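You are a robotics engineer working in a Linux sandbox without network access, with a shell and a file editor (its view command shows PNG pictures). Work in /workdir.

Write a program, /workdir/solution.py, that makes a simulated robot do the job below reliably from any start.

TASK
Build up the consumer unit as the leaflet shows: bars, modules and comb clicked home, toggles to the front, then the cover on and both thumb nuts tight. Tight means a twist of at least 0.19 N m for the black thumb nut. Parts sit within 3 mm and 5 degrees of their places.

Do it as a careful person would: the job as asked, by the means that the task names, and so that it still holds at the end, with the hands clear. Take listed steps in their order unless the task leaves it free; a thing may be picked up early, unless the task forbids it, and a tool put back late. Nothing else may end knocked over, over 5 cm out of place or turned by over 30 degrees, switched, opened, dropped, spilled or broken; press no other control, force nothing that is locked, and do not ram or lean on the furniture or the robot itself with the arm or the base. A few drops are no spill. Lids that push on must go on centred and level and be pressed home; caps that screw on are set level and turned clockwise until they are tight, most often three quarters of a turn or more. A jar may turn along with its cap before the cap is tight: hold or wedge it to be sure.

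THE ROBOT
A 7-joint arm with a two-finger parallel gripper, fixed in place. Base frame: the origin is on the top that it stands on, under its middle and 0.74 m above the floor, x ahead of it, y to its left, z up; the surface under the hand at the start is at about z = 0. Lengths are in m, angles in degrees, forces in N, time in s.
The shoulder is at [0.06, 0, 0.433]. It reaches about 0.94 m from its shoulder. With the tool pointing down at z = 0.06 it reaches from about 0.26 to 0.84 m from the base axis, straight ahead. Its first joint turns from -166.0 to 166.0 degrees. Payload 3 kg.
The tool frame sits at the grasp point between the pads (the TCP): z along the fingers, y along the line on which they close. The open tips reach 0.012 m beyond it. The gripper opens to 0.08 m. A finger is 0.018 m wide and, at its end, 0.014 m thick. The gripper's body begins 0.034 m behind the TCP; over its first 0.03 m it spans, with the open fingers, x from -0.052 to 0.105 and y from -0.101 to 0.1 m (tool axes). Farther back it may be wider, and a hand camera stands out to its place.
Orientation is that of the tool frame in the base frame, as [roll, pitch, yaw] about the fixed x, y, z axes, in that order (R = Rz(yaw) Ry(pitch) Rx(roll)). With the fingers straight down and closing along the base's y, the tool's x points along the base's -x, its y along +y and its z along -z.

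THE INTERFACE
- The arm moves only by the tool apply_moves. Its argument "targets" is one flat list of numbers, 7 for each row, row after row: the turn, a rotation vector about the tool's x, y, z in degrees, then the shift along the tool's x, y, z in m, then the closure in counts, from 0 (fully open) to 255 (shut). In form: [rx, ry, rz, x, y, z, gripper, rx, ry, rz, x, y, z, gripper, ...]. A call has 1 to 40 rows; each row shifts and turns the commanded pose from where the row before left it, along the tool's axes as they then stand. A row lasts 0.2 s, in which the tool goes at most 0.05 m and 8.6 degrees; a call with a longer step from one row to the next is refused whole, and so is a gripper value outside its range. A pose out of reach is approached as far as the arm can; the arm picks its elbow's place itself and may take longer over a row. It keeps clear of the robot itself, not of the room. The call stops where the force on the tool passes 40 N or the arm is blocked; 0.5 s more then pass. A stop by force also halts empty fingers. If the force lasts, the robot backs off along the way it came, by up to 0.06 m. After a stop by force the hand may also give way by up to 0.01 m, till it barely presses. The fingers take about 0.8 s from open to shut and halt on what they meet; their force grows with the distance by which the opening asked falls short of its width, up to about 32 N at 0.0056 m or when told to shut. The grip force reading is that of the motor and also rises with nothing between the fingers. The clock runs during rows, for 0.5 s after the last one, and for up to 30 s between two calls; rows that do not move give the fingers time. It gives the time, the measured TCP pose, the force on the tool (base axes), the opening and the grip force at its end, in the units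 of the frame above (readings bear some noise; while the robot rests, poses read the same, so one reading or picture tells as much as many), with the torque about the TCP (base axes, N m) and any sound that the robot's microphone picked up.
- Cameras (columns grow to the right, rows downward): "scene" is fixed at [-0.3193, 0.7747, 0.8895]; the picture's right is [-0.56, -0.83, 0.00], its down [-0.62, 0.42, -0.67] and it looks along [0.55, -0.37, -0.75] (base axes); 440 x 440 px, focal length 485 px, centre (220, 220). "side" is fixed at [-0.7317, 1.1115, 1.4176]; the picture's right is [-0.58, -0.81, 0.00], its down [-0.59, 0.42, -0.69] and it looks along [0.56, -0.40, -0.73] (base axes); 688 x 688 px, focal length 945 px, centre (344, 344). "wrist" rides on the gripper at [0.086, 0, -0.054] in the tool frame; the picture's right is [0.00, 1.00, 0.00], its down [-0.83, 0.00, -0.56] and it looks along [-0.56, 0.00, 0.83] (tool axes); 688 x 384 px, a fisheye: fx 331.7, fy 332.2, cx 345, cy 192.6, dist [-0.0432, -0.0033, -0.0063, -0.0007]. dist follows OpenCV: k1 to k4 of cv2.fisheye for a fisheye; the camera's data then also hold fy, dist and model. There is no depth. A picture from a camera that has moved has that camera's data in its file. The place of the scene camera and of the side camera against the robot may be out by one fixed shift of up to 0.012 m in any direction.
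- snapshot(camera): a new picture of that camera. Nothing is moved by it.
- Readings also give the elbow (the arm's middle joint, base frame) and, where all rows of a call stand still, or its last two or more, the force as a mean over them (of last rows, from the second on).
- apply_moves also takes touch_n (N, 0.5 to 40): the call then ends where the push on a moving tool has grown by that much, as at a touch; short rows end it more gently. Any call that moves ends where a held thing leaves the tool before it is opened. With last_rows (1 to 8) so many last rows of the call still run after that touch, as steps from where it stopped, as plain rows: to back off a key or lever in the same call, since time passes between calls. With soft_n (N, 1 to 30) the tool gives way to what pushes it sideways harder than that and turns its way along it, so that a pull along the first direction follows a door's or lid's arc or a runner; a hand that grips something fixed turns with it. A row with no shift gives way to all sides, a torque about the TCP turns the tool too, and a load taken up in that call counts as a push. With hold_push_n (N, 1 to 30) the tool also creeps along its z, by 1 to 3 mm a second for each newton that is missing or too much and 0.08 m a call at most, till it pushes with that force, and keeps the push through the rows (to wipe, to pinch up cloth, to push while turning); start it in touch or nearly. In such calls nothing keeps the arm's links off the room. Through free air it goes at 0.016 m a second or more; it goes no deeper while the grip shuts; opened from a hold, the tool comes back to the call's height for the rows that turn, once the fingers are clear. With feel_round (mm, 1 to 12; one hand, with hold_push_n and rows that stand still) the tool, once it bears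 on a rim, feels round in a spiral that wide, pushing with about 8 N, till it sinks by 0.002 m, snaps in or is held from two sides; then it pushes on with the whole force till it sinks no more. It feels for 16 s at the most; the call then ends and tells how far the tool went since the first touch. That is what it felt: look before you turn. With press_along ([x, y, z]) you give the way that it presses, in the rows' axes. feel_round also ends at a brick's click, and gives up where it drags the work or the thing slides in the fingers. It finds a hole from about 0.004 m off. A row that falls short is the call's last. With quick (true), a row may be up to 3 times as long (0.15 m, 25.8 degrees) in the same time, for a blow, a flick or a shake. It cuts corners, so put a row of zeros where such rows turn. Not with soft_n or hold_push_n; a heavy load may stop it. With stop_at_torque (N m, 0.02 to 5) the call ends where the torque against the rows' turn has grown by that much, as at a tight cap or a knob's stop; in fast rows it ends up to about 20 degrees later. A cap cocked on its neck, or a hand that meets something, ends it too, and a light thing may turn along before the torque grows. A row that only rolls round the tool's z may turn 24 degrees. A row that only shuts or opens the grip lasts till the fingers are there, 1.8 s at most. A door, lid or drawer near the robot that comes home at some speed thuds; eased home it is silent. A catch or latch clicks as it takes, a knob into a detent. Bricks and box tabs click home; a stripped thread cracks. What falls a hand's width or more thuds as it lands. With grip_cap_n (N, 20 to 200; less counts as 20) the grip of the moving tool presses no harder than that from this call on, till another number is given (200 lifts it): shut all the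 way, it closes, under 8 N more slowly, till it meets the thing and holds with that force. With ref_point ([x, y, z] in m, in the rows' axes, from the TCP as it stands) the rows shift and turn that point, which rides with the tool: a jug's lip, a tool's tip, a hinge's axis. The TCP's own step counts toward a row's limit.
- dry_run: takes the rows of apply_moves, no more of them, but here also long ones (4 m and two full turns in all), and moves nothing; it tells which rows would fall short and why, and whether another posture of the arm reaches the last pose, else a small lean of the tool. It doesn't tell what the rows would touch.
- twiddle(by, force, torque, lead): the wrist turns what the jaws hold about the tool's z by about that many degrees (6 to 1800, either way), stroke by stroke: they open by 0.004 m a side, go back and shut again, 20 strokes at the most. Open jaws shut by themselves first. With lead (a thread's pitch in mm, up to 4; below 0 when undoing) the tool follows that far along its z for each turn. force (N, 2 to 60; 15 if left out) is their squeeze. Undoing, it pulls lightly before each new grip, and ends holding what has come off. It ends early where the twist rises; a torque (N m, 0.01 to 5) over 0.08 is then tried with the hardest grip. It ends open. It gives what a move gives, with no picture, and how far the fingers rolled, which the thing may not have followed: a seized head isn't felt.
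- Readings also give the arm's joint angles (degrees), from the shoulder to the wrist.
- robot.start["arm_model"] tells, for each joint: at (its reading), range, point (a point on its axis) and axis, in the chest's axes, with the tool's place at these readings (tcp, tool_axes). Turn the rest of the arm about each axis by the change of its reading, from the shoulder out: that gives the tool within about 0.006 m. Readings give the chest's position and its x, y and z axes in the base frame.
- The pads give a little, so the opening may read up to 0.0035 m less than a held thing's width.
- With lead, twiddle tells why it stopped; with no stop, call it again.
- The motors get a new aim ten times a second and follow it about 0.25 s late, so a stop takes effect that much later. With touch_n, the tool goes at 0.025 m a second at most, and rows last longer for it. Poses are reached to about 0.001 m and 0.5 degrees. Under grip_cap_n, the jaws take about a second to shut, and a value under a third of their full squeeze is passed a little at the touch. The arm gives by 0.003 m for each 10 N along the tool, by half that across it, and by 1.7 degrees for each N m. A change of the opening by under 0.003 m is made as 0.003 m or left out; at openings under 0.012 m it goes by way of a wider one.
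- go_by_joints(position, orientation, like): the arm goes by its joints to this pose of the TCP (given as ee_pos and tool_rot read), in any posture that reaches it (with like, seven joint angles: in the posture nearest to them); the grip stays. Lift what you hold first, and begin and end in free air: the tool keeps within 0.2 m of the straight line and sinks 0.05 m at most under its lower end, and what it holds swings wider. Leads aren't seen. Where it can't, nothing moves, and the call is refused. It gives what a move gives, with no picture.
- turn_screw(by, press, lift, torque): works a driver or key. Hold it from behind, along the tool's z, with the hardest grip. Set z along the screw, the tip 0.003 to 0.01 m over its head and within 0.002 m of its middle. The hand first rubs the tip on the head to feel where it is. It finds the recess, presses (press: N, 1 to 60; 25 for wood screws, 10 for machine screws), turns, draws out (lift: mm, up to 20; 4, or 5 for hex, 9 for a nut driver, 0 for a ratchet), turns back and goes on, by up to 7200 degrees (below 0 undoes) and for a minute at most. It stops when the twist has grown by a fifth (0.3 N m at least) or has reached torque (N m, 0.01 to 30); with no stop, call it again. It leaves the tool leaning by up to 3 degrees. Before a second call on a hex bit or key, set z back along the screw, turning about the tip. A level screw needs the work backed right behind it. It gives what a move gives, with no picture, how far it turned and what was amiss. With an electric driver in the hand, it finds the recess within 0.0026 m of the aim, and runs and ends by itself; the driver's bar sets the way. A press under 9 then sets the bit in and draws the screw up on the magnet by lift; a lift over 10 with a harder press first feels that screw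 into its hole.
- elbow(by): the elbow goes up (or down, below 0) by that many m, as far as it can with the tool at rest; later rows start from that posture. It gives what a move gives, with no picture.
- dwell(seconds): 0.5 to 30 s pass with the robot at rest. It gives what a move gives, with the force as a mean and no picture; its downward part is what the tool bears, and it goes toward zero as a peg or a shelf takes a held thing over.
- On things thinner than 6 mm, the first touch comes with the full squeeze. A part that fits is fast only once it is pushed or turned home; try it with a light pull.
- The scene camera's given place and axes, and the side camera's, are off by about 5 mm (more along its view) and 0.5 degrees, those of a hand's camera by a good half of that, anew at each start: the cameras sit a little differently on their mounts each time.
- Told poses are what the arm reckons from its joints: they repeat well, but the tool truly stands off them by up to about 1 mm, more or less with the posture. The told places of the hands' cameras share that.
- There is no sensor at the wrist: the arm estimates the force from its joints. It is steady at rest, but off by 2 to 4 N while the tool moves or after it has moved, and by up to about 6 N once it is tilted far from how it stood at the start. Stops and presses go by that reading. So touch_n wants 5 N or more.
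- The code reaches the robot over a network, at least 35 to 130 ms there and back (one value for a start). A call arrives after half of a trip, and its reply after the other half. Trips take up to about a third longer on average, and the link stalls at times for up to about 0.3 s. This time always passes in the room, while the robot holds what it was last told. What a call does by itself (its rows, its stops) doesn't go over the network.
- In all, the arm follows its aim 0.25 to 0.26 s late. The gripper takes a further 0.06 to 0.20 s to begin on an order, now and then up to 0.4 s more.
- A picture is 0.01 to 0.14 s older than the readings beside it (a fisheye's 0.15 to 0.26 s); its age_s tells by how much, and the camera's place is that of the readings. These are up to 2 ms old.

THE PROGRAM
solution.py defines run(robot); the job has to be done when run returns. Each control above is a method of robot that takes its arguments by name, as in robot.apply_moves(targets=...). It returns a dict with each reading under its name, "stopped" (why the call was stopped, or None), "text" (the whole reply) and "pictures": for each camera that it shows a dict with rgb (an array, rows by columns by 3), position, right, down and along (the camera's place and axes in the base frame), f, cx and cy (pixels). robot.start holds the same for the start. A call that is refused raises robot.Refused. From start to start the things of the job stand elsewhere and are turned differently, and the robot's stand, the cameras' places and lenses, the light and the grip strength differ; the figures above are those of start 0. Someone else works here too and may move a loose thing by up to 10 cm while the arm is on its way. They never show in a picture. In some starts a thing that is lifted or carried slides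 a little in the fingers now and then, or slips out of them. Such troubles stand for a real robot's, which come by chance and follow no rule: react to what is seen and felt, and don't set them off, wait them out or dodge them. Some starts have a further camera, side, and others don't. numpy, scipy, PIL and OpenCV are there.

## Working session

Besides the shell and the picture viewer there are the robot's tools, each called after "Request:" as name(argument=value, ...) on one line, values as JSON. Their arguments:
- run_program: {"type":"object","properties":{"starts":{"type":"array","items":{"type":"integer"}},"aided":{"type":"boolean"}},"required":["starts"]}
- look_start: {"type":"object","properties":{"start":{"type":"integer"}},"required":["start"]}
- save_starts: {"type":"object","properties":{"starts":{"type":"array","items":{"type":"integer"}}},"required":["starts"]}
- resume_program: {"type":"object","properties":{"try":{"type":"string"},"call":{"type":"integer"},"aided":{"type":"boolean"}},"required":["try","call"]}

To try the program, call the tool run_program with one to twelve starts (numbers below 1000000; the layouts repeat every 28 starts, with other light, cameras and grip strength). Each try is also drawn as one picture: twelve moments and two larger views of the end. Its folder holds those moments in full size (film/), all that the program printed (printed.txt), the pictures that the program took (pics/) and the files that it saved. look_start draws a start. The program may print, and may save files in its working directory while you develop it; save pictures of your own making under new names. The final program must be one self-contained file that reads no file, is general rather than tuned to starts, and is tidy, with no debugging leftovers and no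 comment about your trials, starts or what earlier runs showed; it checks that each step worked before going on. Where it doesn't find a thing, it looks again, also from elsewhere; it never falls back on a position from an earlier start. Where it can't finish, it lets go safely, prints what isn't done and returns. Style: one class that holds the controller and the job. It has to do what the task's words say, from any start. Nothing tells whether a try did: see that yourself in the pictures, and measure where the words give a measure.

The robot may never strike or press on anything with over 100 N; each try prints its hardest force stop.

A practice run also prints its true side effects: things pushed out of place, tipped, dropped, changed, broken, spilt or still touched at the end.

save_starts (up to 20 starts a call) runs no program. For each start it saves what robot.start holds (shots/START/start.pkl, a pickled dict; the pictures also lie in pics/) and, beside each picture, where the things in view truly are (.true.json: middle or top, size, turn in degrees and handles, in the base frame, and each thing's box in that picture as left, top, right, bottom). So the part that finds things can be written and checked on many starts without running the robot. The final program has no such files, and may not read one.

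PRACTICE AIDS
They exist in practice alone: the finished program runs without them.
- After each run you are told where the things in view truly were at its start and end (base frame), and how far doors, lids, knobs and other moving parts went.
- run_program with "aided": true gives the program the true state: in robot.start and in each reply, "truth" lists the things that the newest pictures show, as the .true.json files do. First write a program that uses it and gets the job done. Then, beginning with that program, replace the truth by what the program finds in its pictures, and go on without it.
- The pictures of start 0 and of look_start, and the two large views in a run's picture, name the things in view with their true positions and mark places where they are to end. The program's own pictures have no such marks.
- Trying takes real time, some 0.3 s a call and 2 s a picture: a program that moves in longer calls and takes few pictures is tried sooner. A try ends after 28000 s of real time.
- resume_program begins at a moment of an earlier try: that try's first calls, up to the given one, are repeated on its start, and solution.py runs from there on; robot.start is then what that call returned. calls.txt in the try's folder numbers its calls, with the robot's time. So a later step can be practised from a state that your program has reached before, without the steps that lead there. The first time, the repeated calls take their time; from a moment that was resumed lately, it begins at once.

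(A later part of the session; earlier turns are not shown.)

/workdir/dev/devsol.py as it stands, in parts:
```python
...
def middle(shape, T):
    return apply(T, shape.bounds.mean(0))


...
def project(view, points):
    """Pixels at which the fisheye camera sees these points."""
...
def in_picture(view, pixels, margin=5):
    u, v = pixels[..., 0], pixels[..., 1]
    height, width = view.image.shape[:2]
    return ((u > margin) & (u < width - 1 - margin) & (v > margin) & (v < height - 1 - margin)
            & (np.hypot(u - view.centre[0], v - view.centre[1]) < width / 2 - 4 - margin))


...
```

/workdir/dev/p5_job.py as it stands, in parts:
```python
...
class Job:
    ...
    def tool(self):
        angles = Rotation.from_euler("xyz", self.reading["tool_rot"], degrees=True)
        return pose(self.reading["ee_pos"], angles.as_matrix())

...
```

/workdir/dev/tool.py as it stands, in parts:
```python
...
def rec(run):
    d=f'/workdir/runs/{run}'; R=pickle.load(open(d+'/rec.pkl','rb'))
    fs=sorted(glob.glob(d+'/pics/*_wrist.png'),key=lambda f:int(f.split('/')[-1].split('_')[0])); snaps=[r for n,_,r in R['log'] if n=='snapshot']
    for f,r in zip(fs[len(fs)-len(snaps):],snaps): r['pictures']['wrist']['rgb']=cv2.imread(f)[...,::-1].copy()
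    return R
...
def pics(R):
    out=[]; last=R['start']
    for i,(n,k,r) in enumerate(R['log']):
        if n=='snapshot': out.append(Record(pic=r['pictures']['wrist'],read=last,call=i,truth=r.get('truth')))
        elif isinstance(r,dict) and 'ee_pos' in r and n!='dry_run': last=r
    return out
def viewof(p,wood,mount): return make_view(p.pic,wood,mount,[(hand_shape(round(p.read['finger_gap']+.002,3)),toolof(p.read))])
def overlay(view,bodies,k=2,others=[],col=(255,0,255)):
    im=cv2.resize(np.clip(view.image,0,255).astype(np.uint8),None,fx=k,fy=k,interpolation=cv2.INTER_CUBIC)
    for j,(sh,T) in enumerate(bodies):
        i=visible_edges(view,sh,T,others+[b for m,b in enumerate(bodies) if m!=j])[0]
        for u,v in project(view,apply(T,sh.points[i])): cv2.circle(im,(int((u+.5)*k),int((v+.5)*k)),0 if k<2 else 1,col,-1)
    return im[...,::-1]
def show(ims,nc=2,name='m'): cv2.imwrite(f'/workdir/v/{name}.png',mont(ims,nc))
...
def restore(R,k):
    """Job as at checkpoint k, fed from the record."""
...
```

```bash
cd /workdir && awk '/== \(.blank module/{f=1} /== \(.comb/{f=0} f' runs/037_start74/notes.txt | grep -v "\[pic" | cut -c1-260 | head -40; grep -n -B12 -A6 "fingers closed to 0" runs/037_start66/notes.txt | cut -c1-220; grep -n -B6 -A3 "stopped:" runs/037_start66/notes.txt | cut -c1-220
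```

```text
== ('blank module', (100, 0, 25)) 0 737.3 [45.6, 15.1, -6.8, 160.7, 20.5, 4.8, -71.5]
   call 368 cpu 167
SETBACK the hand cannot get at the blank module
== ('blank module', (100, 0, 25)) 1 737.3 [45.6, 15.1, -6.8, 160.7, 20.5, 4.8, -71.5]
   call 368 cpu 167
  search blank module [(0.72, (445, 726, 0, -112), 0, 0), (0.63, (445, 726, 0, 68), 0, 0), (0.61, (445, 726, 0, 68), 0, 0)]
  plan blank module 5.6 [  0.82  62.05   0.06   6.22   2.71 -24.85] 0.06 (130, 520, 0, -90) [ 0.  0. 20.] [ 0.  0. 20.]
  plan blank module 5.6 [  0.82  62.05   0.06   6.22   2.71 -24.85] 0.06 (130, 520, 0, -90) [ 0.  0. 20.] [ 0.  0. 20.]
  search blank module [(0.73, (445, 726, 0, -112), 0, 0), (0.65, (445, 727, 0, -112), 1, 3), (0.63, (445, 726, 0, 68), 0, 0)]
  plan blank module 4.6 [  0.82  62.08   0.06   6.27   2.73 -24.85] 0.06 (130, 520, 0, -90) [ 0.  0. 20.] [ 0.  0. 20.]
   heard thud
SETBACK the blank module is no longer in the hand
== ('blank module', (100, 0, 25)) 2 802.0 [62.8, 28.8, 22.2, 143.3, 21.5, -16.3, -32.0]
   call 391 cpu 194
  search blank module [(0.76, (131, 521, 0, -88), 0, 0), (0.69, (131, 522, 0, 93), 0, 0), (0.58, (131, 522, -1, -88), 0, 3)]
  plan blank module 0.73 [ 0.53 82.22  0.06 10.23  0.   -0.  ] 0.06 seat [ 0.  0. 20.] [ 0.  0. 20.]
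  search blank module [(0.75, (131, 521, 0, -87), 0, 0), (0.66, (131, 522, -1, -87), 0, 3), (0.66, (131, 522, -1, -87), 0, 3)]
  plan blank module -0.27 [ 0.53 82.24  0.06 10.26  0.   -0.  ] 0.06 seat [ 0.  0. 20.] [ 0.  0. 20.]
SETBACK the blank module is no longer in the hand
== ('blank module', (100, 0, 25)) 3 854.0 [96.4, 30.1, -12.0, 129.9, 17.1, 21.0, -22.2]
   call 409 cpu 217
  search blank module [(0.83, (128, 517, 9, 85), 90, 1), (0.78, (128, 517, 9, 49), 90, 1), (0.7, (128, 517, 9, -88), 90, 1)]
  plan blank module 6.15 [  0.58  84.04   0.02 193.18  -5.7   24.34] 0.06 (130, 520, 0, 0) [ 0.  0. 20.] [ 0.  0. 20.]
  search blank module [(0.81, (128, 517, 9, 109), 90, 1), (0.73, (128, 517, 9, -87), 90, 3), (0.73, (128, 517, 9, -78), 90, 3)]
  plan blank module 5.15 [  0.58  84.07   0.02 193.29  -5.74  24.33] 0.06 (130, 520, 0, 0) [ 0.  0. 20.] [ 0.  0. 20.]
SETBACK the blank module is no longer in the hand
== ('blank module', (100, 0, 25)) 4 920.6 [97.2, 41.4, -20.2, 104.2, 33.5, 63.4, -125.8]
   call 428 cpu 247
  search blank module [(0.82, (154, 464, 9, 72), 90, 1), (0.69, (154, 464, 9, -94), 90, 1), (0.68, (154, 464, 8, 83), 90, 3)]
  plan blank module 6.0 [  0.52  73.36   0.02 135.72  17.45  17.9 ] 0.06 (130, 480, 0, 0) [ 0.  0. 20.] [ 0.  0. 20.]
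  search blank module [(0.82, (154, 464, 9, -180), 90, 1), (0.74, (154, 464, 8, -159), 89, 3), (0.68, (154, 464, 9, 87), 90, 1)]
  plan blank module 5.0 [  0.52  73.42   0.02 135.79  17.43  17.92] 0.06 (130, 480, 0, 0) [ 0.  0. 20.] [ 0.  0. 20.]
   in hand [  6.03   0.16  -2.97   0.08 -15.35  -0.  ] 0.79 0.71
  plan blank module -0.23 [ 0.49 81.7   0.06 98.21 -0.    0.  ] 0.06 seat [ 0.  0. 20.] [ 0.  0. 20.]
  search blank module [(0.81, (128, 479, 0, 0), 0, 0), (0.67, (128, 479, 0, -180), 0, 0)]
  plan blank module -1.23 [ 0.48 81.97  0.06 97.86 -0.    0.  ] 0.06 seat [ 0.  0. 20.] [ 0.  0. 20.]
   in hand [-0.13  0.23 -0.7  -0.05  0.78 -0.02] 0.91 
   unit [ 0.09  0.09 -0.   -0.   -0.    0.02] 0.73
   in hand [ 0.53  0.01  0.31 -0.07 -0.11 -0.02] 1.0 
   error [ 0.34 -0.81  0.5   0.17  0.11 -0.06] 0.82 unit [-0.64  0.18 -0.38 -0.16 -0.04 -0.09]
49-   error [ 0.38 -0.29  0.13 -0.08 -0.56 -0.17] 0.42 unit [ 0.07  0.22  0.27 -0.1  -0.   -0.01]
50-   lowered [ 0.51  0.31  2.43  0.02 -0.56 -0.17] [-1.8, -0.9, 0.6] None
51-   heard snap
52-   lowered [ 0.84 -0.01  1.23  0.12 -0.46 -0.17] [-1.2, -1.0, -0.4] snap
53-   [pic 20 ]
54-   seated [ 0.61  0.11  0.41  0.64 -0.82 -0.03] 0.6
55-== ('earth bar', (60, 60, 30.5)) 0 150.0 [2.3, 32.0, 6.2, 134.7, -11.8, 14.3, -25.4]
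56-   call 68 cpu 40
57-  plan earth bar -0.27 [ 0.44 39.25  0.02 10.13 -0.    0.  ] 0.03 seat [ 0.  0. 20.] [ 0.  0. 20.]
58-   [pic 21 ]
59-  search earth bar [(0.47, (402, 279, 0, -131), 0, 0), (0.26, (377, 250, 0, -131), 0, 0)]
60-  plan earth bar -1.27 [ 0.44 39.19  0.02  9.67 -0.    0.  ] 0.03 seat [ 0.  0. 20.] [ 0.  0. 20.]
61:SETBACK the fingers closed to 0 mm on the earth bar
62-== ('earth bar', (60, 60, 30.5)) 1 162.3 [36.6, 43.1, -0.6, 137.3, -16.9, -0.6, 4.3]
63-   call 76 cpu 40
64-   [pic 22 ]
65-   [pic 23 ]
66-   [pic 24 ]
67-  search unit [(0.61, (457, 90, 0, -135), 0, 0), (0.57, (457, 90, 0, -135), 0, 0), (0.4, (485, 118, 0, -135), 0, 0)]
470-   in hand [ 0.78  0.25 -0.69  0.18  0.29 -0.01] 0.75 
471-   unit [-0.11  0.12 -0.   -0.   -0.    0.43] 0.78
472-   [pic 130 ]
473-   in hand [-0.21 -0.3   0.38  0.16 -0.26  0.  ] 0.76 
474-   error [-0.42  0.37  1.01 -0.06  0.06  0.14] 0.44 unit [-0.08 -0.57  0.56 -0.37 -0.12 -0.15]
475-   lowered [-0.59  0.41 12.31 -0.06  0.06  0.14] [-1.0, 0.5, 0.8] None
476:   stopped: stopped in row 6: it sank and bears again, or is held from two sides; the commanded pose is now the measured o [-1.2, 1.5, 1.3]
477-   felt [-0.3   0.66  5.41  0.33 -0.25  0.64] stopped in row 6: it sank and bears again, or is held from two sides; the commanded pose is now the measured one [-1.2, 1.5, 1.3]
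478-   rolled 133.95682317917303 [   0.79   -0.25    5.11    0.93    0.22 -133.65] None [-1.0, 0.1, 3.7]
479-   twiddle None 900.0 [ 0.13 -0.38 14.87] [-90.29   0.7   -0.  ] 0.0393 [38.3, 38.4, -14.0, 123.9, 27.3, 20.7, 70.5]
--
498-   in hand [-0.16  0.    0.05  0.07 -0.29  0.01] 0.73 
499-   error [-0.89 -0.51  0.41 -0.45  0.05  0.12] 0.9 unit [ 0.14  0.08  0.47 -0.06  0.1   0.09]
500-   [pic 136 ]
501-   in hand [ 0.28  0.05 -0.28  0.05  0.13  0.01] 0.74 
502-   error [-0.17  0.12  0.23  0.09  0.36 -0.38] 0.22 unit [-0.06  0.2   0.46 -0.1   0.1   0.11]
503-   lowered [-0.12  0.08  5.83  0.29 -0.04 -0.28] [0.4, 0.8, 0.5] None
504:   stopped: stopped in row 6: it sank and bears again, or is held from two sides; the commanded pose is now the measured o [0.9, 0.1, 4.3]
505-   felt [ 0.9  -0.25  5.63  0.39  0.15 -0.78] stopped in row 6: it sank and bears again, or is held from two sides; the commanded pose is now the measured one [0.9, 0.1, 4.3]
506-   rolled 157.32679490429993 [   1.07   -0.41    4.83    1.46    0.69 -158.08] None [2.7, 0.6, 8.7]
507-   twiddle the force on the tool passed its limit at 57 N (the readings are from after the stop); the commanded pose is now the measured one 810.0 [ 0.41 -0.92 12.4 ] [178.89   0.     0.1 ] 0.036 [-25.3, 31.5, 34.4, 
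```

```bash
cd /workdir && sed -n 478,520p runs/037_start66/notes.txt | grep -v "\[pic" | cut -c1-330; cat dev/p2b_find.py; cat dev/tool.py
```

```text
   rolled 133.95682317917303 [   0.79   -0.25    5.11    0.93    0.22 -133.65] None [-1.0, 0.1, 3.7]
   twiddle None 900.0 [ 0.13 -0.38 14.87] [-90.29   0.7   -0.  ] 0.0393 [38.3, 38.4, -14.0, 123.9, 27.3, 20.7, 70.5]
   twiddle None 900.0 [-0.17 -0.18 15.77] [-90.73  -0.09   0.5 ] 0.0393 [37.5, 38.1, -13.4, 123.9, 23.6, 20.9, 74.1]
   twiddle the twist at the wrist rose to the torque asked for 241.0 [-0.07  0.22 16.37] [22.24  0.02 -0.32] 0.0391 [13.2, 36.9, 6.4, 125.1, -12.2, 18.3, -13.5]
   twiddle the twist at the wrist rose to the torque asked for 234.0 [ 0.33  0.92 16.17] [37.19 -0.24  0.32] 0.0389 [10.2, 37.3, 9.1, 124.4, -17.2, 19.8, -24.8]
   seated [ 0.31  0.07 -0.52 -0.17 -0.53 -0.  ] 0.75
== ('thumb nut', (150, 0, 74.8)) 0 1574.2 [3.0, 30.8, 16.3, 126.5, -20.1, 25.7, -43.3]
   call 720 cpu 302
  plan thumb nut -0.35 [ 0.36 41.63  0.01 47.92  0.    0.  ] 0.041 seat [ 0.  0. 20.] [ 0.  0. 20.]
  search thumb nut [(0.63, (330, 240, 0, 4), 0, 0)]
  plan thumb nut -1.35 [ 0.36 41.6   0.01 48.4  -0.    0.  ] 0.041 seat [ 0.  0. 20.] [ 0.  0. 20.]
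   in hand [ 0.72 -0.1  -0.68  0.22  0.31  0.  ] 0.67 
   unit [-0.05 -0.88  0.   -0.   -0.   -0.4 ] 0.79
   in hand [-0.42  0.08  0.38  0.11 -0.27  0.  ] 0.74 
   error [-1.1  -1.61  0.25 -0.14 -0.14  0.08] 1.62 unit [ 0.04  0.    0.52 -0.08  0.08  0.13]
   in hand [-0.16  0.    0.05  0.07 -0.29  0.01] 0.73 
   error [-0.89 -0.51  0.41 -0.45  0.05  0.12] 0.9 unit [ 0.14  0.08  0.47 -0.06  0.1   0.09]
   in hand [ 0.28  0.05 -0.28  0.05  0.13  0.01] 0.74 
   error [-0.17  0.12  0.23  0.09  0.36 -0.38] 0.22 unit [-0.06  0.2   0.46 -0.1   0.1   0.11]
   lowered [-0.12  0.08  5.83  0.29 -0.04 -0.28] [0.4, 0.8, 0.5] None
   stopped: stopped in row 6: it sank and bears again, or is held from two sides; the commanded pose is now the measured o [0.9, 0.1, 4.3]
   felt [ 0.9  -0.25  5.63  0.39  0.15 -0.78] stopped in row 6: it sank and bears again, or is held from two sides; the commanded pose is now the measured one [0.9, 0.1, 4.3]
   rolled 157.32679490429993 [   1.07   -0.41    4.83    1.46    0.69 -158.08] None [2.7, 0.6, 8.7]
   twiddle the force on the tool passed its limit at 57 N (the readings are from after the stop); the commanded pose is now the measured one 810.0 [ 0.41 -0.92 12.4 ] [178.89   0.     0.1 ] 0.036 [-25.3, 31.5, 34.4, 158.4, 73.8, -17.8, 116.2]
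   twiddle None 900.0 [-0.69  0.48 14.4 ] [-91.18  -0.4    0.01] 0.0382 [-12.3, 25.5, 18.9, 165.6, 41.2, -12.9, 58.5]
   twiddle the twist at the wrist rose to the torque asked for 320.0 [-1.59  0.08 14.8 ] [-4.49 -0.01 -0.1 ] 0.0384 [-4.1, 23.6, 2.1, 168.7, 4.0, -12.4, 1.4]
   twiddle the twist at the wrist rose to the torque asked for 22.0 [-1.19  0.18 16.8 ] [65.79  0.27 -0.12] 0.0393 [3.1, 23.8, -12.3, 167.7, -25.1, -12.2, -46.4]
   seated [-0.46  0.35 -0.76  0.24 -0.21 -0.01] 0.75
# ---------------------------------------------------------------- finding things by colour

EYES = np.array([turn(137.5 * i) @ turn(np.degrees(np.arccos(1 - i / 110)), Y) @ UP for i in range(220)])
COLOURS = 64 ** 3


def any_of(table, *paints):
    return table[[PAINT[name] for name in paints]].max(0)


def agreement_table():
    """How surely each colour (6 bits a channel) shows each paint.

    Column 0 is for hidden pixels, and the second half for pixels that a known thing accounts for.
    """
    rgb = np.indices((64, 64, 64), np.float32).reshape(3, -1).T * 4 + 2
    total, seen = rgb.sum(1), colour_features(rgb)
    table = np.zeros((len(PAINTS), 2 * COLOURS), np.float32)
    fresh, known = table[:, :COLOURS], table[:, COLOURS:]
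    for likelihood, (name, colour) in zip(fresh, PAINTS.items()):
        hue = colour_features(np.outer(total / sum(colour), colour))[:, 1:]
        size, way, off = norm(hue, axis=1), direction(hue + 1e-6), seen[:, 1:] - hue
        along, across = 0.018 + 2.5 / total + 0.2 * size, 0.015 + 2 / total + 0.09 * size
        shade = np.log(total / sum(colour))
        shade /= np.where(shade > 0, *((0.35, 0.9) if name == "wood" else (0.4, 0.65)))
        errors = (off * way).sum(1) / along, off * way[:, ::-1] @ [1, -1] / across, shade
        likelihood[:] = np.exp(-sum(error ** 2 for error in errors) / 2) / (along * across)
    wood = fresh[PAINT["wood"]].copy()
    like_wood = any_of(fresh, "grey", "black", "yellow", "orange")
    for i, name in enumerate(PAINTS):
        fresh[i] /= fresh[i] + (like_wood if name == "wood" else wood) + 8
    fresh[PAINT["brass"]] = np.maximum(0.9 * any_of(fresh, "brass", "yellow", "label"),
                                       0.4 * any_of(fresh, "wood", "board", "grey", "black"))
    fresh[:, 0] = 0
    known[:] = 0.3 * fresh
    known[PAINT["wood"]] = 1
    return table


AGREEMENT = agreement_table()
VIVID = any_of(AGREEMENT, "red", "blue", "yellow", "green", "orange") > 0.6


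def table_colour(pictures):
    """The commonest hue in the middle of the pictures, at its usual brightness."""
    rgb = np.vstack([p["rgb"][:260:4, 90:-90:4].reshape(-1, 3) for p in pictures]) + 1.0
    rgb = rgb[(rgb[:, 0] > 1.08 * rgb[:, 2]) & (rgb.sum(1) > 120)]
    hue = colour_features(rgb)[:, 1:]
    mode = np.median(hue, 0)
    for _ in range(8):
        near = norm(hue - mode, axis=1) < 0.05
        mode = hue[near].mean(0)
    return np.median(rgb[near], 0)


def make_view(picture, wood, mount, hand):
    """A picture, balanced so that the table has its known colour, with its camera."""
    image = cv2.GaussianBlur(picture["rgb"].astype(np.float32), (0, 0), 0.6) * np.float32(PAINTS["wood"] / wood)
    rgb = image[::4, ::4].reshape(-1, 3)
    on_table = norm((colour_features(rgb) - PAINT_FEATURES[PAINT["wood"]])[:, 1:], axis=1) < 0.04
    if on_table.mean() > 0.03:
        image *= np.clip(sum(PAINTS["wood"]) / np.percentile(rgb[on_table].sum(1), 60), 0.6, 1.6)
    left, _, right = np.linalg.svd(np.array([picture["right"], picture["down"], picture["along"]]).T)
    told = pose(picture["position"], left @ right)
    view = Record(image=image, told=told, T=told @ mount, hand=hand, masks={},
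                  focal=np.array([picture["f"], picture["fy"]]), centre=np.array([picture["cx"], picture["cy"]]),
                  lens=np.r_[picture["dist"][::-1], 1])
    height, width = image.shape[:2]
    grid = np.stack(np.meshgrid(np.arange(0.5, width, 2), np.arange(0.5, height, 2)), -1)
    view.rays = (rays_through(view, grid) @ view.T[:3, :3]).reshape(-1, 3)
    view.outside = ~in_picture(view, grid, 1)
    view.colours = np.maximum(np.minimum(image, 255).astype(int) // 4 @ [4096, 64, 1], 1).astype(np.int32)
    return view


def covered(view, bodies):
    """The pixels that these bodies account for."""
    mask, colours = np.zeros(view.outside.shape, np.uint8), view.colours[::2, ::2].ravel()
    for shape, T in bodies:
        key = id(shape), T.tobytes()
        if key not in view.masks:
            camera = inv(T) @ view.T
            offset, radius = shape.bounds.mean(0) - camera[:3, 3], norm(np.ptp(shape.bounds, axis=0)) / 2
            least = np.sqrt(offset @ offset - radius ** 2) if norm(offset) > radius else -np.inf
            i = np.flatnonzero(view.rays @ (offset @ camera[:3, :3]) > least)
            distance, paint, _ = cast_on_shape(shape, camera[:3, 3], view.rays[i] @ camera[:3, :3].T)
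            view.masks[key] = i[(distance < np.inf) & (~VIVID[colours[i]] | (AGREEMENT[paint, colours[i]] > 0.3))]
        mask.flat[view.masks[key]] = 1
    mask = cv2.resize(mask | view.outside, view.colours.shape[::-1], interpolation=cv2.INTER_NEAREST)
    return cv2.dilate(mask, np.ones((3, 3))) > 0


def hide(view, bodies, behind=False):
    """Blanks the hand and these bodies for a search, or marks them as what lies behind the sought thing."""
    view.open = np.where(covered(view, bodies), (view.colours + COLOURS) * behind, view.colours)
    view.open[covered(view, view.hand)] = 0


def open_colours(view, points):
    u, v = np.moveaxis(project(view, points) + 0.5, -1, 0).astype(int)
    return view.open[np.clip(v, 0, len(view.open) - 1), np.clip(u, 0, view.open.shape[1] - 1)]


def paint_share(views, paint, points):
    """How much of the paint the views show at these points."""
    hits, seen = 0.0, 1.0
    for view in views:
        colour, weight = open_colours(view, points), 1 / ((points - view.T[:3, 3]) ** 2).sum(-1)
        hits, seen = hits + weight * AGREEMENT[paint, colour], seen + weight * (colour > 0)
    return hits / seen


def resting_pose(shape, up):
    """The shape on the table with this direction of its own upward, its middle over the origin."""
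    axes = upright(up)
    points = shape.points @ axes.T
    return pose(-np.r_[(points.min(0) + points.max(0))[:2] / 2, points[:, 2].min()], axes)


def make_looks(shape, count=120):
    """For each direction of view: points on a shape and beside it, with their paints."""
    margin, centre = 0.006 + 0.05 * np.ptp(shape.bounds, axis=0).max(), shape.bounds.mean(0)
    aims = np.random.default_rng(0).uniform(shape.bounds[0] - margin, shape.bounds[1] + margin, (900, 3))
    points, paints = [], []
    for eye in centre + 0.45 * EYES:
        rays = direction(aims - eye)
        distance, paint, _ = cast_on_shape(shape, eye, rays)
        points.append(eye + rays * np.where(distance < np.inf, distance, norm(aims - eye, axis=1))[:, None])
        paints.append(np.where(distance < np.inf, paint, PAINT["wood"]))
    area = np.bincount(np.ravel(paints[:90]), minlength=len(PAINTS)) / np.size(paints[:90])
    share = np.sqrt(area) * (area > 0.003)
    share /= share.sum()
    quota = np.round(count * share).astype(int)
    chosen = np.array([np.concatenate([np.resize(np.flatnonzero(paint == p), n) for p, n in enumerate(quota)])
                       for paint in paints])
    paint = np.repeat(np.arange(len(PAINTS)), quota)
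    return Record(points=np.take_along_axis(np.array(points), chosen[..., None], 1), paint=paint, centre=centre,
                  shows=np.take_along_axis(np.array(paints), chosen, 1) == paint, share=share[quota > 0],
                  groups=(paint[:, None] == np.flatnonzero(quota)) / quota[quota > 0])


def colour_scores(looks, axes, places, views, stride=1):
    """How well a shape explains the open pixels in each of these poses (0 to 1)."""
    hits, seen = np.zeros((2, len(places), len(looks.share)))
    centres = places + axes @ looks.centre
    for view in views:
        i = np.flatnonzero(in_picture(view, project(view, centres), -30))
        toward = np.einsum("nj,njk->nk", view.T[:3, 3] - centres[i], axes[i])
        side = (toward @ EYES.T).argmax(1)
        colour = open_colours(view, looks.points[side, ::stride] @ axes[i].swapaxes(1, 2) + places[i, None])
        weight = stride * looks.shows[side, ::stride] / (toward ** 2).sum(1)[:, None]
        hits[i] += weight * AGREEMENT[looks.paint[::stride], colour] @ looks.groups[::stride]
        seen[i] += weight * (colour > 0) @ looks.groups[::stride]
    return np.exp(np.log((hits + 0.2) / (seen + 1) + 0.03) @ looks.share)


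def climb(looks, T, views, step, level):
    """The best score and pose near a given one; a level shape only slides and turns on the table."""
    moves = np.array(list(product((0, -1, 1), repeat=6)))
    moves = moves[~moves[:, 2:5].any(1) if level else np.count_nonzero(moves, 1) <= 3]
    scale = 1.0
    for _ in range(14):
        axes = turn(scale * (6 if level else 10), moves[:, 3:]) @ T[:3, :3]
        places = apply(T, looks.centre) + scale * step * moves[:, :3] - axes @ looks.centre
        scores = colour_scores(looks, axes, places, views)
        best = scores.argmax()
        T, scale = pose(places[best], axes[best]), scale if best else scale / 2
        if scale < 0.25:
            break
    return scores[best], T


def likely_poses(looks, key, views, region, rest):
    """The best few (score, pose) of a shape in a region, seeded where its key paint shows.

    With a resting pose the shape stands on the table; without one it may lie anyhow and on other things.
    """
    level = rest is not None
    sides = EYES @ rest[2, :3] > 0.8 if level else slice(None)
    keyed = looks.points[sides][looks.shows[sides] & (looks.paint == key)]
    if not len(keyed):
        return []
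    spread = apply(rest, keyed)[:, :2].std(0) if level else np.sort(keyed.std(0))[1:]
    step, centre = np.clip(0.7 * spread.min(), 0.005, 0.02), keyed.mean(0)
    heights = [apply(rest, centre)[2]] if level else np.arange(0.01, 0.13, 0.01)
    cells = np.stack(np.meshgrid(*(np.arange(lo, hi, step) for lo, hi in np.transpose(region)), heights), -1)
    shown = paint_share(views, key, cells)
    inner, outer = (cv2.GaussianBlur(shown, (0, 0), k * norm(spread) / step) for k in (0.5, 1.5))
    cells = cells.reshape(-1, 3)[np.argsort((outer - inner).ravel())[:250]]
    if level:
        axes = np.repeat(turn(12, np.outer(range(30), UP)) @ rest[:3, :3], len(cells), 0)
        cells = np.tile(cells, (30, 1))
    else:
        axes = Rotation.random(20000, 0).as_matrix()
        cells = cells[(len(cells) * np.linspace(0, 0.99, len(axes)) ** 2).astype(int)]
    places, found = cells - axes @ centre, []
    scores = colour_scores(looks, axes, places, views, 2)
    for _ in range(3 if level else 12):
        best = scores.argmax()
        found.append(climb(looks, pose(places[best], axes[best]), views, 0.7 * step, level))
        scores[(norm(cells - cells[best], axis=1) < 3 * step) & ((axes * axes[best]).sum((1, 2)) > 2.6)] = 0
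    return sorted(found, key=lambda f: -f[0])


def colour_match(shape, T, views, others):
    """How well the visible pixels of a shape show its paints, and how much of it is visible."""
    aims = apply(T, np.random.default_rng(0).uniform(*shape.bounds, (1500, 3)))
    hits, seen, visible = np.zeros(len(PAINTS)), np.zeros(len(PAINTS)), 0.0
    for view in views:
        eye, pixels = view.T[:3, 3], project(view, aims)
        rays = direction(aims - eye)
        distance, paint, _ = cast([(shape, T)], eye, rays)
        own = paint != PAINT["wood"]
        shows = own & in_picture(view, pixels) & (cast(others + view.hand, eye, rays)[0] > distance - 0.001)
        u, v = (pixels[shows] + 0.5).astype(int).T
        weight = 1 / distance[shows] ** 2
        hits += np.bincount(paint[shows], weight * AGREEMENT[paint[shows], view.colours[v, u]], len(PAINTS))
        seen += np.bincount(paint[shows], weight, len(PAINTS))
        visible = max(visible, shows.sum() / max(own.sum(), 1))
    if not visible:
        return 0.0, 0.0
    return np.exp(np.average(np.log(hits / (seen + 1e-9) + 0.03), weights=np.sqrt(seen))), visible


def settle(shape, T, views, others, spread, frame=None):
    """Fits the edges, searching as widely as the spread asks.  Gives the pose, its quality and its visible share."""
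    centre = middle(shape, T)
    worth = [in_picture(v, project(v, apply(T, shape.points[::7]))).mean() / norm(v.T[:3, 3] - centre) for v in views]
    views = [views[i] for i in np.argsort(worth)[::-1][:4] if worth[i] > 0.3 * max(worth)]
    if not views:
        return T, 0.0, 0.0
    widest = np.clip(max(spread[:3]) / 1000 * views[0].focal[0] / norm(views[0].T[:3, 3] - centre), 2, 9)
    T, support = fit_edges(shape, T, views, others, spread, np.geomspace(widest, 1, 5), frame)
    match, visible = colour_match(shape, T, views, others)
    return T, np.sqrt(support * match), visible


import os,sys,pickle,glob; os.environ['ECHO']='1'
sys.path.insert(0,'/workdir/dev')
exec(open('/workdir/dev/devsol.py').read())
from vw import mont,up
def rec(run):
    d=f'/workdir/runs/{run}'; R=pickle.load(open(d+'/rec.pkl','rb'))
    fs=sorted(glob.glob(d+'/pics/*_wrist.png'),key=lambda f:int(f.split('/')[-1].split('_')[0])); snaps=[r for n,_,r in R['log'] if n=='snapshot']
    for f,r in zip(fs[len(fs)-len(snaps):],snaps): r['pictures']['wrist']['rgb']=cv2.imread(f)[...,::-1].copy()
    return R
def toolof(r): return pose(r['ee_pos'],Rotation.from_euler('xyz',r['tool_rot'],degrees=True).as_matrix())
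def pics(R):
    out=[]; last=R['start']
    for i,(n,k,r) in enumerate(R['log']):
        if n=='snapshot': out.append(Record(pic=r['pictures']['wrist'],read=last,call=i,truth=r.get('truth')))
        elif isinstance(r,dict) and 'ee_pos' in r and n!='dry_run': last=r
    return out
def viewof(p,wood,mount): return make_view(p.pic,wood,mount,[(hand_shape(round(p.read['finger_gap']+.002,3)),toolof(p.read))])
def overlay(view,bodies,k=2,others=[],col=(255,0,255)):
    im=cv2.resize(np.clip(view.image,0,255).astype(np.uint8),None,fx=k,fy=k,interpolation=cv2.INTER_CUBIC)
    for j,(sh,T) in enumerate(bodies):
        i=visible_edges(view,sh,T,others+[b for m,b in enumerate(bodies) if m!=j])[0]
        for u,v in project(view,apply(T,sh.points[i])): cv2.circle(im,(int((u+.5)*k),int((v+.5)*k)),0 if k<2 else 1,col,-1)
    return im[...,::-1]
def show(ims,nc=2,name='m'): cv2.imwrite(f'/workdir/v/{name}.png',mont(ims,nc))
class Replay:
    class Refused(Exception): pass
    def __init__(s,R,stop=None): s.start=R['start']; s.log=R['log']; s.i=0; s.stop=stop
    def __getattr__(s,name):
        def f(**k):
            if s.i==s.stop or s.i>=len(s.log): raise KeyboardInterrupt
            n,kk,r=s.log[s.i]; s.i+=1
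            if n!=name: print('diverged',s.i,n,name); raise KeyboardInterrupt
            return r
        return f
def restore(R,k):
    """Job as at checkpoint k, fed from the record."""
    st=R['states'][k]; rp=Replay(R); job=Job(Proxy(rp)); job.mount,job.wood,job.closure=st['mount'],st['wood'],st['closure']
    left=list(job.things); job.things=[]
    for name,T,ri in st['things']:
        t=next(t for t in left if t.name==name); left=[x for x in left if x is not t]; t.T=T; t.rest=(t.kind.rests+[ASKEW])[ri]; t.known=st["known"][len(job.things)] if "known" in st else T is not None; job.things.append(t)
    for name,place in STEPS[:len(left)]: job.unit.shape=joined(job.unit.shape,KINDS[name].shape,np.divide(place,1000))
    for t in job.things: t.goal=None
    if 'spots' in st: job.spots=st['spots']
    elif k: job.spots=restore(R,0).spots
    else: job.map_table([viewof(p,job.wood,job.mount) for p in pics(R)[:12]])
    rp.i=st['call']; job.robot.log=list(R['log'][:st['call']]); job.reading=[r for n,_,r in R['log'][:st['call']] if n not in('snapshot','dry_run')][-1]
    return job
def survey015(s):
    L=pickle.load(open(f'/workdir/runs/015_start{s}/log.pkl','rb')); T=pickle.load(open(f'/workdir/runs/015_start{s}/truth.pkl','rb'))
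    return [Record(pic=l['pic'],read=l['read']) for l in L],T
def calls(R,a,b):
    for i,(n,k,r) in enumerate(R['log'][a:b],a):
        if n in('snapshot',): continue
        if n=='dry_run': print(i,'dry',r['text'][:200]); continue
        print(i,n[:5],len(k.get('targets',[]))//7,{a:b for a,b in k.items() if a!='targets'} or '',r['time_s'],(toolof(r)[:3,3]*1e3).round(1),to_polar(toolof(r))[3:].round(1),r['wrist_force'],r['finger_gap'],np.round(r['joint angles']).astype(int),(r['stopped'] or '')[:160],{x:r[x] for x in r if 'reach' in x or 'heard' in x} or '')
NAMES={'consumer unit':'unit','white front cover':'cover','blue neutral bar':'neutral bar','green earth bar':'earth bar','orange busbar comb':'comb','black thumb nut':'thumb nut'}
def layout(s):
    import json
    best={}
    for f in glob.glob(f'/workdir/shots/{s}/pics/*.true.json'):
        d=json.load(open(f)); d=d if isinstance(d,list) else d.get('things',d)
        for t in d: best[(t['name'],tuple(t['centre']))]=t
    return list(best.values())
def tpose(t):
    T=pose([*t['centre'][:2],0],turn(t['yaw']))
    return T@pose([0,-.0075,0]) if 'comb' in t['name'] else T
def truejob(s):
    job=Job(Record(start=dict(ee_pos=[.45,0,.3],tool_rot=[180,0,180],finger_gap=.08)))
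    for t in layout(s):
        th=[x for x in job.things if x.name==NAMES.get(t['name'],t['name']) and x.T is None]
        if th: th[0].T=tpose(t); th[0].known=True
    job.things[2].T=job.unit.T@pose([0,.16,0]); job.things[2].T=job.things[2].T@pose(axes=job.things[2].rest.T[:3,:3])
    job.things[2].known=True; job.can_follow=lambda p:True; a=round(bearing(job.unit.T[:2,1])/45)*45; job.spots=[]
    for x,y in product(np.arange(-.15,1,.04),np.arange(-.8,.95,.04)):
        p=np.array([x,y,0]); q=turn(-a)@p; w=min(q[0]+.1,.79-q[0],q[1]+.42,1-q[1])
        if w>.06 and .3<norm((p-SHOULDER)[:2])<.62: job.spots.append((p,w))
    return job
_ps=paint_share
def paint_share(views,paint,points): return _ps(views,paint,points) if len(views) else np.ones(np.shape(points)[:-1])
def fitted(job,n):
    for name,place in STEPS[:n]:
        t=next(t for t in job.things if t.name==name); job.things=[x for x in job.things if x is not t]
        job.unit.shape=joined(job.unit.shape,KINDS[name].shape,np.divide(place,1000))
    return job
```

```bash
cd /workdir && head -42 runs/037_start69/notes.txt | grep -v "\[pic" | cut -c1-220; ls runs/037_start69 runs/037_start69/pics | head -30; cat dev/p2_vis.py
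```

```text
  search unit [(0.53, (339, 303, 0, -87), 0, 0), (0.51, (339, 303, 0, -87), 0, 0), (0.46, (340, 304, 0, 93), 0, 0)]
  search cover [(0.69, (360, -83, 0, -167), 0, 0)]
  search leaflet [(0.56, (481, 356, 2, -88), 30, 0), (0.44, (482, 352, 2, -88), 30, 0), (0.43, (483, 286, 2, -88), 30, 0)]
mount [ 1.67  1.79 -4.15  0.06 -0.1  -0.23] unit (340, 303, 0, -87) 0.71 5
  search leaflet [(0.53, (482, 358, 2, -88), 30, 0), (0.44, (484, 294, 2, -88), 30, 0), (0.41, (479, 459, 2, -88), 30, 0)]
  search cover [(0.78, (358, -83, 0, -167), 0, 0)]
  search main isolator [(0.52, (376, 530, 0, -93), 0, 0), (0.29, (377, 530, 0, 87), 0, 0), (0.24, (400, 528, 0, 86), 0, 0)]
  search blue breaker [(0.63, (215, 535, 0, -93), 0, 0), (0.49, (237, 670, 0, -94), 0, 0), (0.38, (215, 535, 0, 87), 0, 0)]
  search blue breaker [(0.49, (237, 670, 0, -94), 0, 0), (0.48, (237, 670, 0, -94), 0, 0), (0.33, (238, 670, 0, 86), 0, 0)]
  search yellow breaker [(0.49, (110, 528, 0, -114), 0, 0), (0.38, (203, 733, 0, -120), 0, 0), (0.34, (203, 733, 0, -118), 0, 0)]
  search yellow breaker [(0.38, (203, 733, 0, -120), 0, 0), (0.34, (203, 733, 0, -118), 0, 0), (0.26, (204, 732, 0, 59), 0, 0)]
  search green breaker [(0.58, (212, 607, 0, -94), 0, 0), (0.46, (385, 664, 0, -96), 0, 0), (0.38, (212, 607, 0, 86), 0, 0)]
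  search green breaker [(0.46, (385, 664, 0, -96), 0, 0), (0.33, (385, 664, 0, 84), 0, 0), (0.31, (385, 664, 0, 85), 0, 0)]
  search trip module [(0.68, (400, 598, 0, -92), 0, 0), (0.53, (401, 598, 0, 88), 0, 0), (0.33, (404, 590, 0, -34), 0, 0)]
  search blank module [(0.48, (657, 866, 0, -162), 0, 0), (0.46, (366, 713, 0, -79), 0, 0), (0.44, (653, 861, 0, -146), 0, 0)]
  search neutral bar [(0.38, (178, 424, 0, -52), 0, 0)]
  search earth bar [(0.44, (144, 288, 0, 81), 0, 0)]
  search comb [(0.57, (187, 162, 0, -91), 0, 0), (0.49, (187, 162, 0, 89), 0, 0)]
  search thumb nut [(0.58, (283, 78, 0, -70), 0, 0)]
  search thumb nut [(0.51, (350, 79, 0, -56), 0, 0)]
== ('neutral bar', (-60, 60, 30.5)) 0 81.6 [15.5, 15.9, 26.3, 151.7, -26.8, 15.7, -106.2]
   call 45 cpu 36
  plan neutral bar -0.34 [ 0.44 74.49  0.02 53.54 -0.   -0.  ] 0.03 seat [ 0.  0. 20.] [ 0.  0. 20.]
  search neutral bar [(0.5, (178, 423, 0, -52), 0, 0), (0.26, (207, 386, 0, -52), 0, 0), (0.19, (183, 427, 0, -61), 0, 0)]
runs/037_start69:
calls.txt
film
film.png
notes.txt
pics
printed.txt
rec.pkl
solution.py

runs/037_start69/pics:
000_scene.json
000_scene.png
000_side.json
000_side.png
000_wrist.json
000_wrist.png
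005_wrist.json
005_wrist.png
008_wrist.json
008_wrist.png
011_wrist.json
011_wrist.png
013_wrist.json
013_wrist.png
016_wrist.json
016_wrist.png
018_wrist.json
018_wrist.png
023_wrist.json
# ---------------------------------------------------------------- pictures

def project(view, points):
    """Pixels at which the fisheye camera sees these points."""
    q = (points - view.T[:3, 3]) @ view.T[:3, :3]
    r = np.hypot(q[..., 0], q[..., 1]) + 1e-12
    angle = np.arctan2(r, q[..., 2])
    bent = angle * np.polyval(view.lens, np.minimum(angle, 1.4) ** 2)
    return q[..., :2] * (bent / r)[..., None] * view.focal + view.centre


def rays_through(view, pixels):
    m = (pixels - view.centre) / view.focal
    angle = bent = np.minimum(norm(m, axis=-1), 1.15)
    for _ in range(6):
        angle = bent / np.polyval(view.lens, angle ** 2)
    rays = np.concatenate([direction(m) * np.sin(angle)[..., None], np.cos(angle)[..., None]], -1)
    return rays @ view.T[:3, :3].T


def in_picture(view, pixels, margin=5):
    u, v = pixels[..., 0], pixels[..., 1]
    height, width = view.image.shape[:2]
    return ((u > margin) & (u < width - 1 - margin) & (v > margin) & (v < height - 1 - margin)
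            & (np.hypot(u - view.centre[0], v - view.centre[1]) < width / 2 - 4 - margin))


def read_pixels(image, pixels):
    u, v = np.moveaxis(pixels.astype(np.float32), -1, 0)
    return cv2.remap(image, u, v, cv2.INTER_LINEAR, borderMode=cv2.BORDER_REPLICATE)


def colour_features(rgb):
    """Log brightness and two hues that do not depend on shading."""
    r, g, b = np.moveaxis(np.asarray(rgb, np.float32), -1, 0)
    total = r + g + b + 30
    return np.stack([0.25 * np.log(total), 1.5 * (r - g) / total, 0.9 * (r + g - 2 * b) / total], -1)


PAINT_FEATURES = colour_features(list(PAINTS.values()))


def visible_edges(view, shape, T, others):
    """Edge points of a shape that show in a view, with normal, expected contrast and weight."""
    bodies = [(shape, T)] + view.hand + others
    eye, points = view.T[:3, 3], apply(T, shape.points)
    pixels, distance = project(view, points), norm(points - eye, axis=1)
    along = project(view, points + 1e-3 * shape.tangents @ T[:3, :3].T) - pixels
    i = np.flatnonzero(in_picture(view, pixels) & (norm(along, axis=1) * distance > 0.1))
    i = i[cast(bodies, eye, direction(points[i] - eye))[0] > distance[i] - 4e-4]
    normal = direction(along[i])[:, ::-1] * [1, -1]
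    beside = rays_through(view, np.vstack([pixels[i] + side * normal for side in (-0.3, 0.3, -2, 2)]))
    depth, paint, face = (a.reshape(4, -1) for a in cast(bodies, eye, beside))
    shows = (((paint[0] != paint[1]) | (face[0] != face[1]) | (np.abs(depth[0] - depth[1]) > 0.003))
             & (depth[:2].min(0) > distance[i] - 0.002) & (depth[2:].min(0) > distance[i] - 0.012))
    alone = ((paint[:2] == paint[2:]) & (face[:2] == face[2:])).all(0)
    contrast = PAINT_FEATURES[paint[1]] - PAINT_FEATURES[paint[0]]
    return i[shows], normal[shows], contrast[shows], np.where(alone, 1.0, 0.3)[shows]


def edge_candidates(view, pixels, normal, contrast, reach):
    """Offsets along each normal at which the picture has an edge, and how well it matches."""
    s = np.arange(-reach - 2.5, reach + 2.6, 0.5)
    line = pixels[:, None] + s[:, None] * normal[:, None]
    along = (normal[:, ::-1] * [1, -1])[:, None]
    colour = sum(read_pixels(view.image, line + k * along) for k in (-1.5, 0, 1.5)) / 3
    slope = norm(colour[:, 5:-3] - colour[:, 3:-5], axis=2)
    features = colour_features(colour)
    step = features[:, 9:-1] - features[:, 1:-9]
    size = norm(contrast, axis=1)[:, None]
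    match = (np.clip(1.4 * np.einsum("nsk,nk->ns", direction(step), direction(contrast)) - 0.2, 0.02, 1)
             * np.clip(norm(step, axis=2) / (0.5 * size + 1e-6), 0.1, 1))
    before, here, after = slope[:, :-2], slope[:, 1:-1], slope[:, 2:]
    peak = (here >= before) & (here > after)
    offset = s[5:-5] + 0.25 * (before - after) / np.minimum(before - 2 * here + after, -1e-6)
    strength = (here / (colour[:, 5:-5].mean(2) + 40)) ** 2
    return peak * offset, peak * np.where(size > 0.09, match, 0.4) * strength / (strength + 0.0225)


def fit_edges(shape, T, views, others, spread, widths=(4, 2.5, 1.5, 1), frame=None, calibrate=False):
    """Moves a shape from T till its edges lie on those in the views.

    spread holds the expected shifts (mm) and turns (degrees) along the axes of frame, and widths
    the shrinking search range in pixels.  With calibrate, the camera's place on its mount is
    fitted too and the views are moved.  Gives the pose and the share of edges that were found.
    """
    frame = pose(middle(shape, T)) if frame is None else frame
    centre, axes = frame[:3, 3], frame[:3, :3]
    spread = np.r_[spread, np.array([5, 5, 5, 0.6, 0.6, 0.6]) * calibrate] + 1e-3
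    prior = 4 / (spread * np.tile(np.repeat([1e-3, np.pi / 180], 3), 2)) ** 2
    total, support = np.zeros(12), 0.0
    for width in widths:
        found = []
        for view in views:
            i, normal, contrast, weight = visible_edges(view, shape, T, others)
            if len(i) < 6:
                continue
            points = apply(T, shape.points[i])
            pixels = project(view, points)
            g = np.stack([((project(view, points + 1e-5 * e) - pixels) * normal).sum(1) * 1e5
                          for e in np.eye(3)], 1)
            jacobian = np.c_[g @ axes, np.cross(points - centre, g) @ axes, -g @ view.T[:3, :3],
                             -np.cross(points - view.T[:3, 3], g) @ view.T[:3, :3]]
            expected = weight * np.where(norm(contrast, axis=1) > 0.09, 1.0, 0.25)
            found.append((jacobian, weight, expected,
                          *edge_candidates(view, pixels, normal, contrast, int(2.5 * width + 2))))
        if not found:
            return T, 0.0
        jacobian, weight, expected, offset, score = (np.concatenate(a) for a in zip(*found))
        best, x = score.max(1), np.zeros(12)
        for _ in range(8):
            residual = offset - (jacobian @ x)[:, None]
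            vote = score * np.exp(-0.5 * (residual / width) ** 2)
            votes = vote.sum(1)
            pull = jacobian.T * (weight * votes * best / (votes + 0.15 * best + 0.02))
            x += np.linalg.solve(pull @ jacobian + np.diag(prior),
                                 pull @ ((vote * residual).sum(1) / (votes + 1e-9)) - prior * (x + total))
        support = (weight * vote.max(1)).sum() / (expected.sum() + 5)
        total += x
        spin = turn(180 / np.pi, axes @ x[3:6])
        T = pose(centre + axes @ x[:3] - spin @ centre, spin) @ T
        for view in views if calibrate else ():
            view.T = view.T @ pose(x[6:9], turn(180 / np.pi, x[9:]))
    return T, support
```

```bash
cd /workdir && cat > /tmp/a.py <<'EOF'
exec(open('dev/tool.py').read())
R=rec('037_start69'); P=pics(R); job=restore(R,0)
th=[t for t in job.things if t.name=='blank module'][0]
V=[viewof(p,job.wood,job.mount) for p in P[:12]]
ims=[]
for i,v in enumerate(V):
    if in_picture(v,project(v,middle(th.shape,th.T))):
        print(i); ims.append(overlay(v,[(th.shape,th.T)],k=1))
show(ims[:4])
EOF
python3 /tmp/a.py
```

```text
0
1
7
10
11
```

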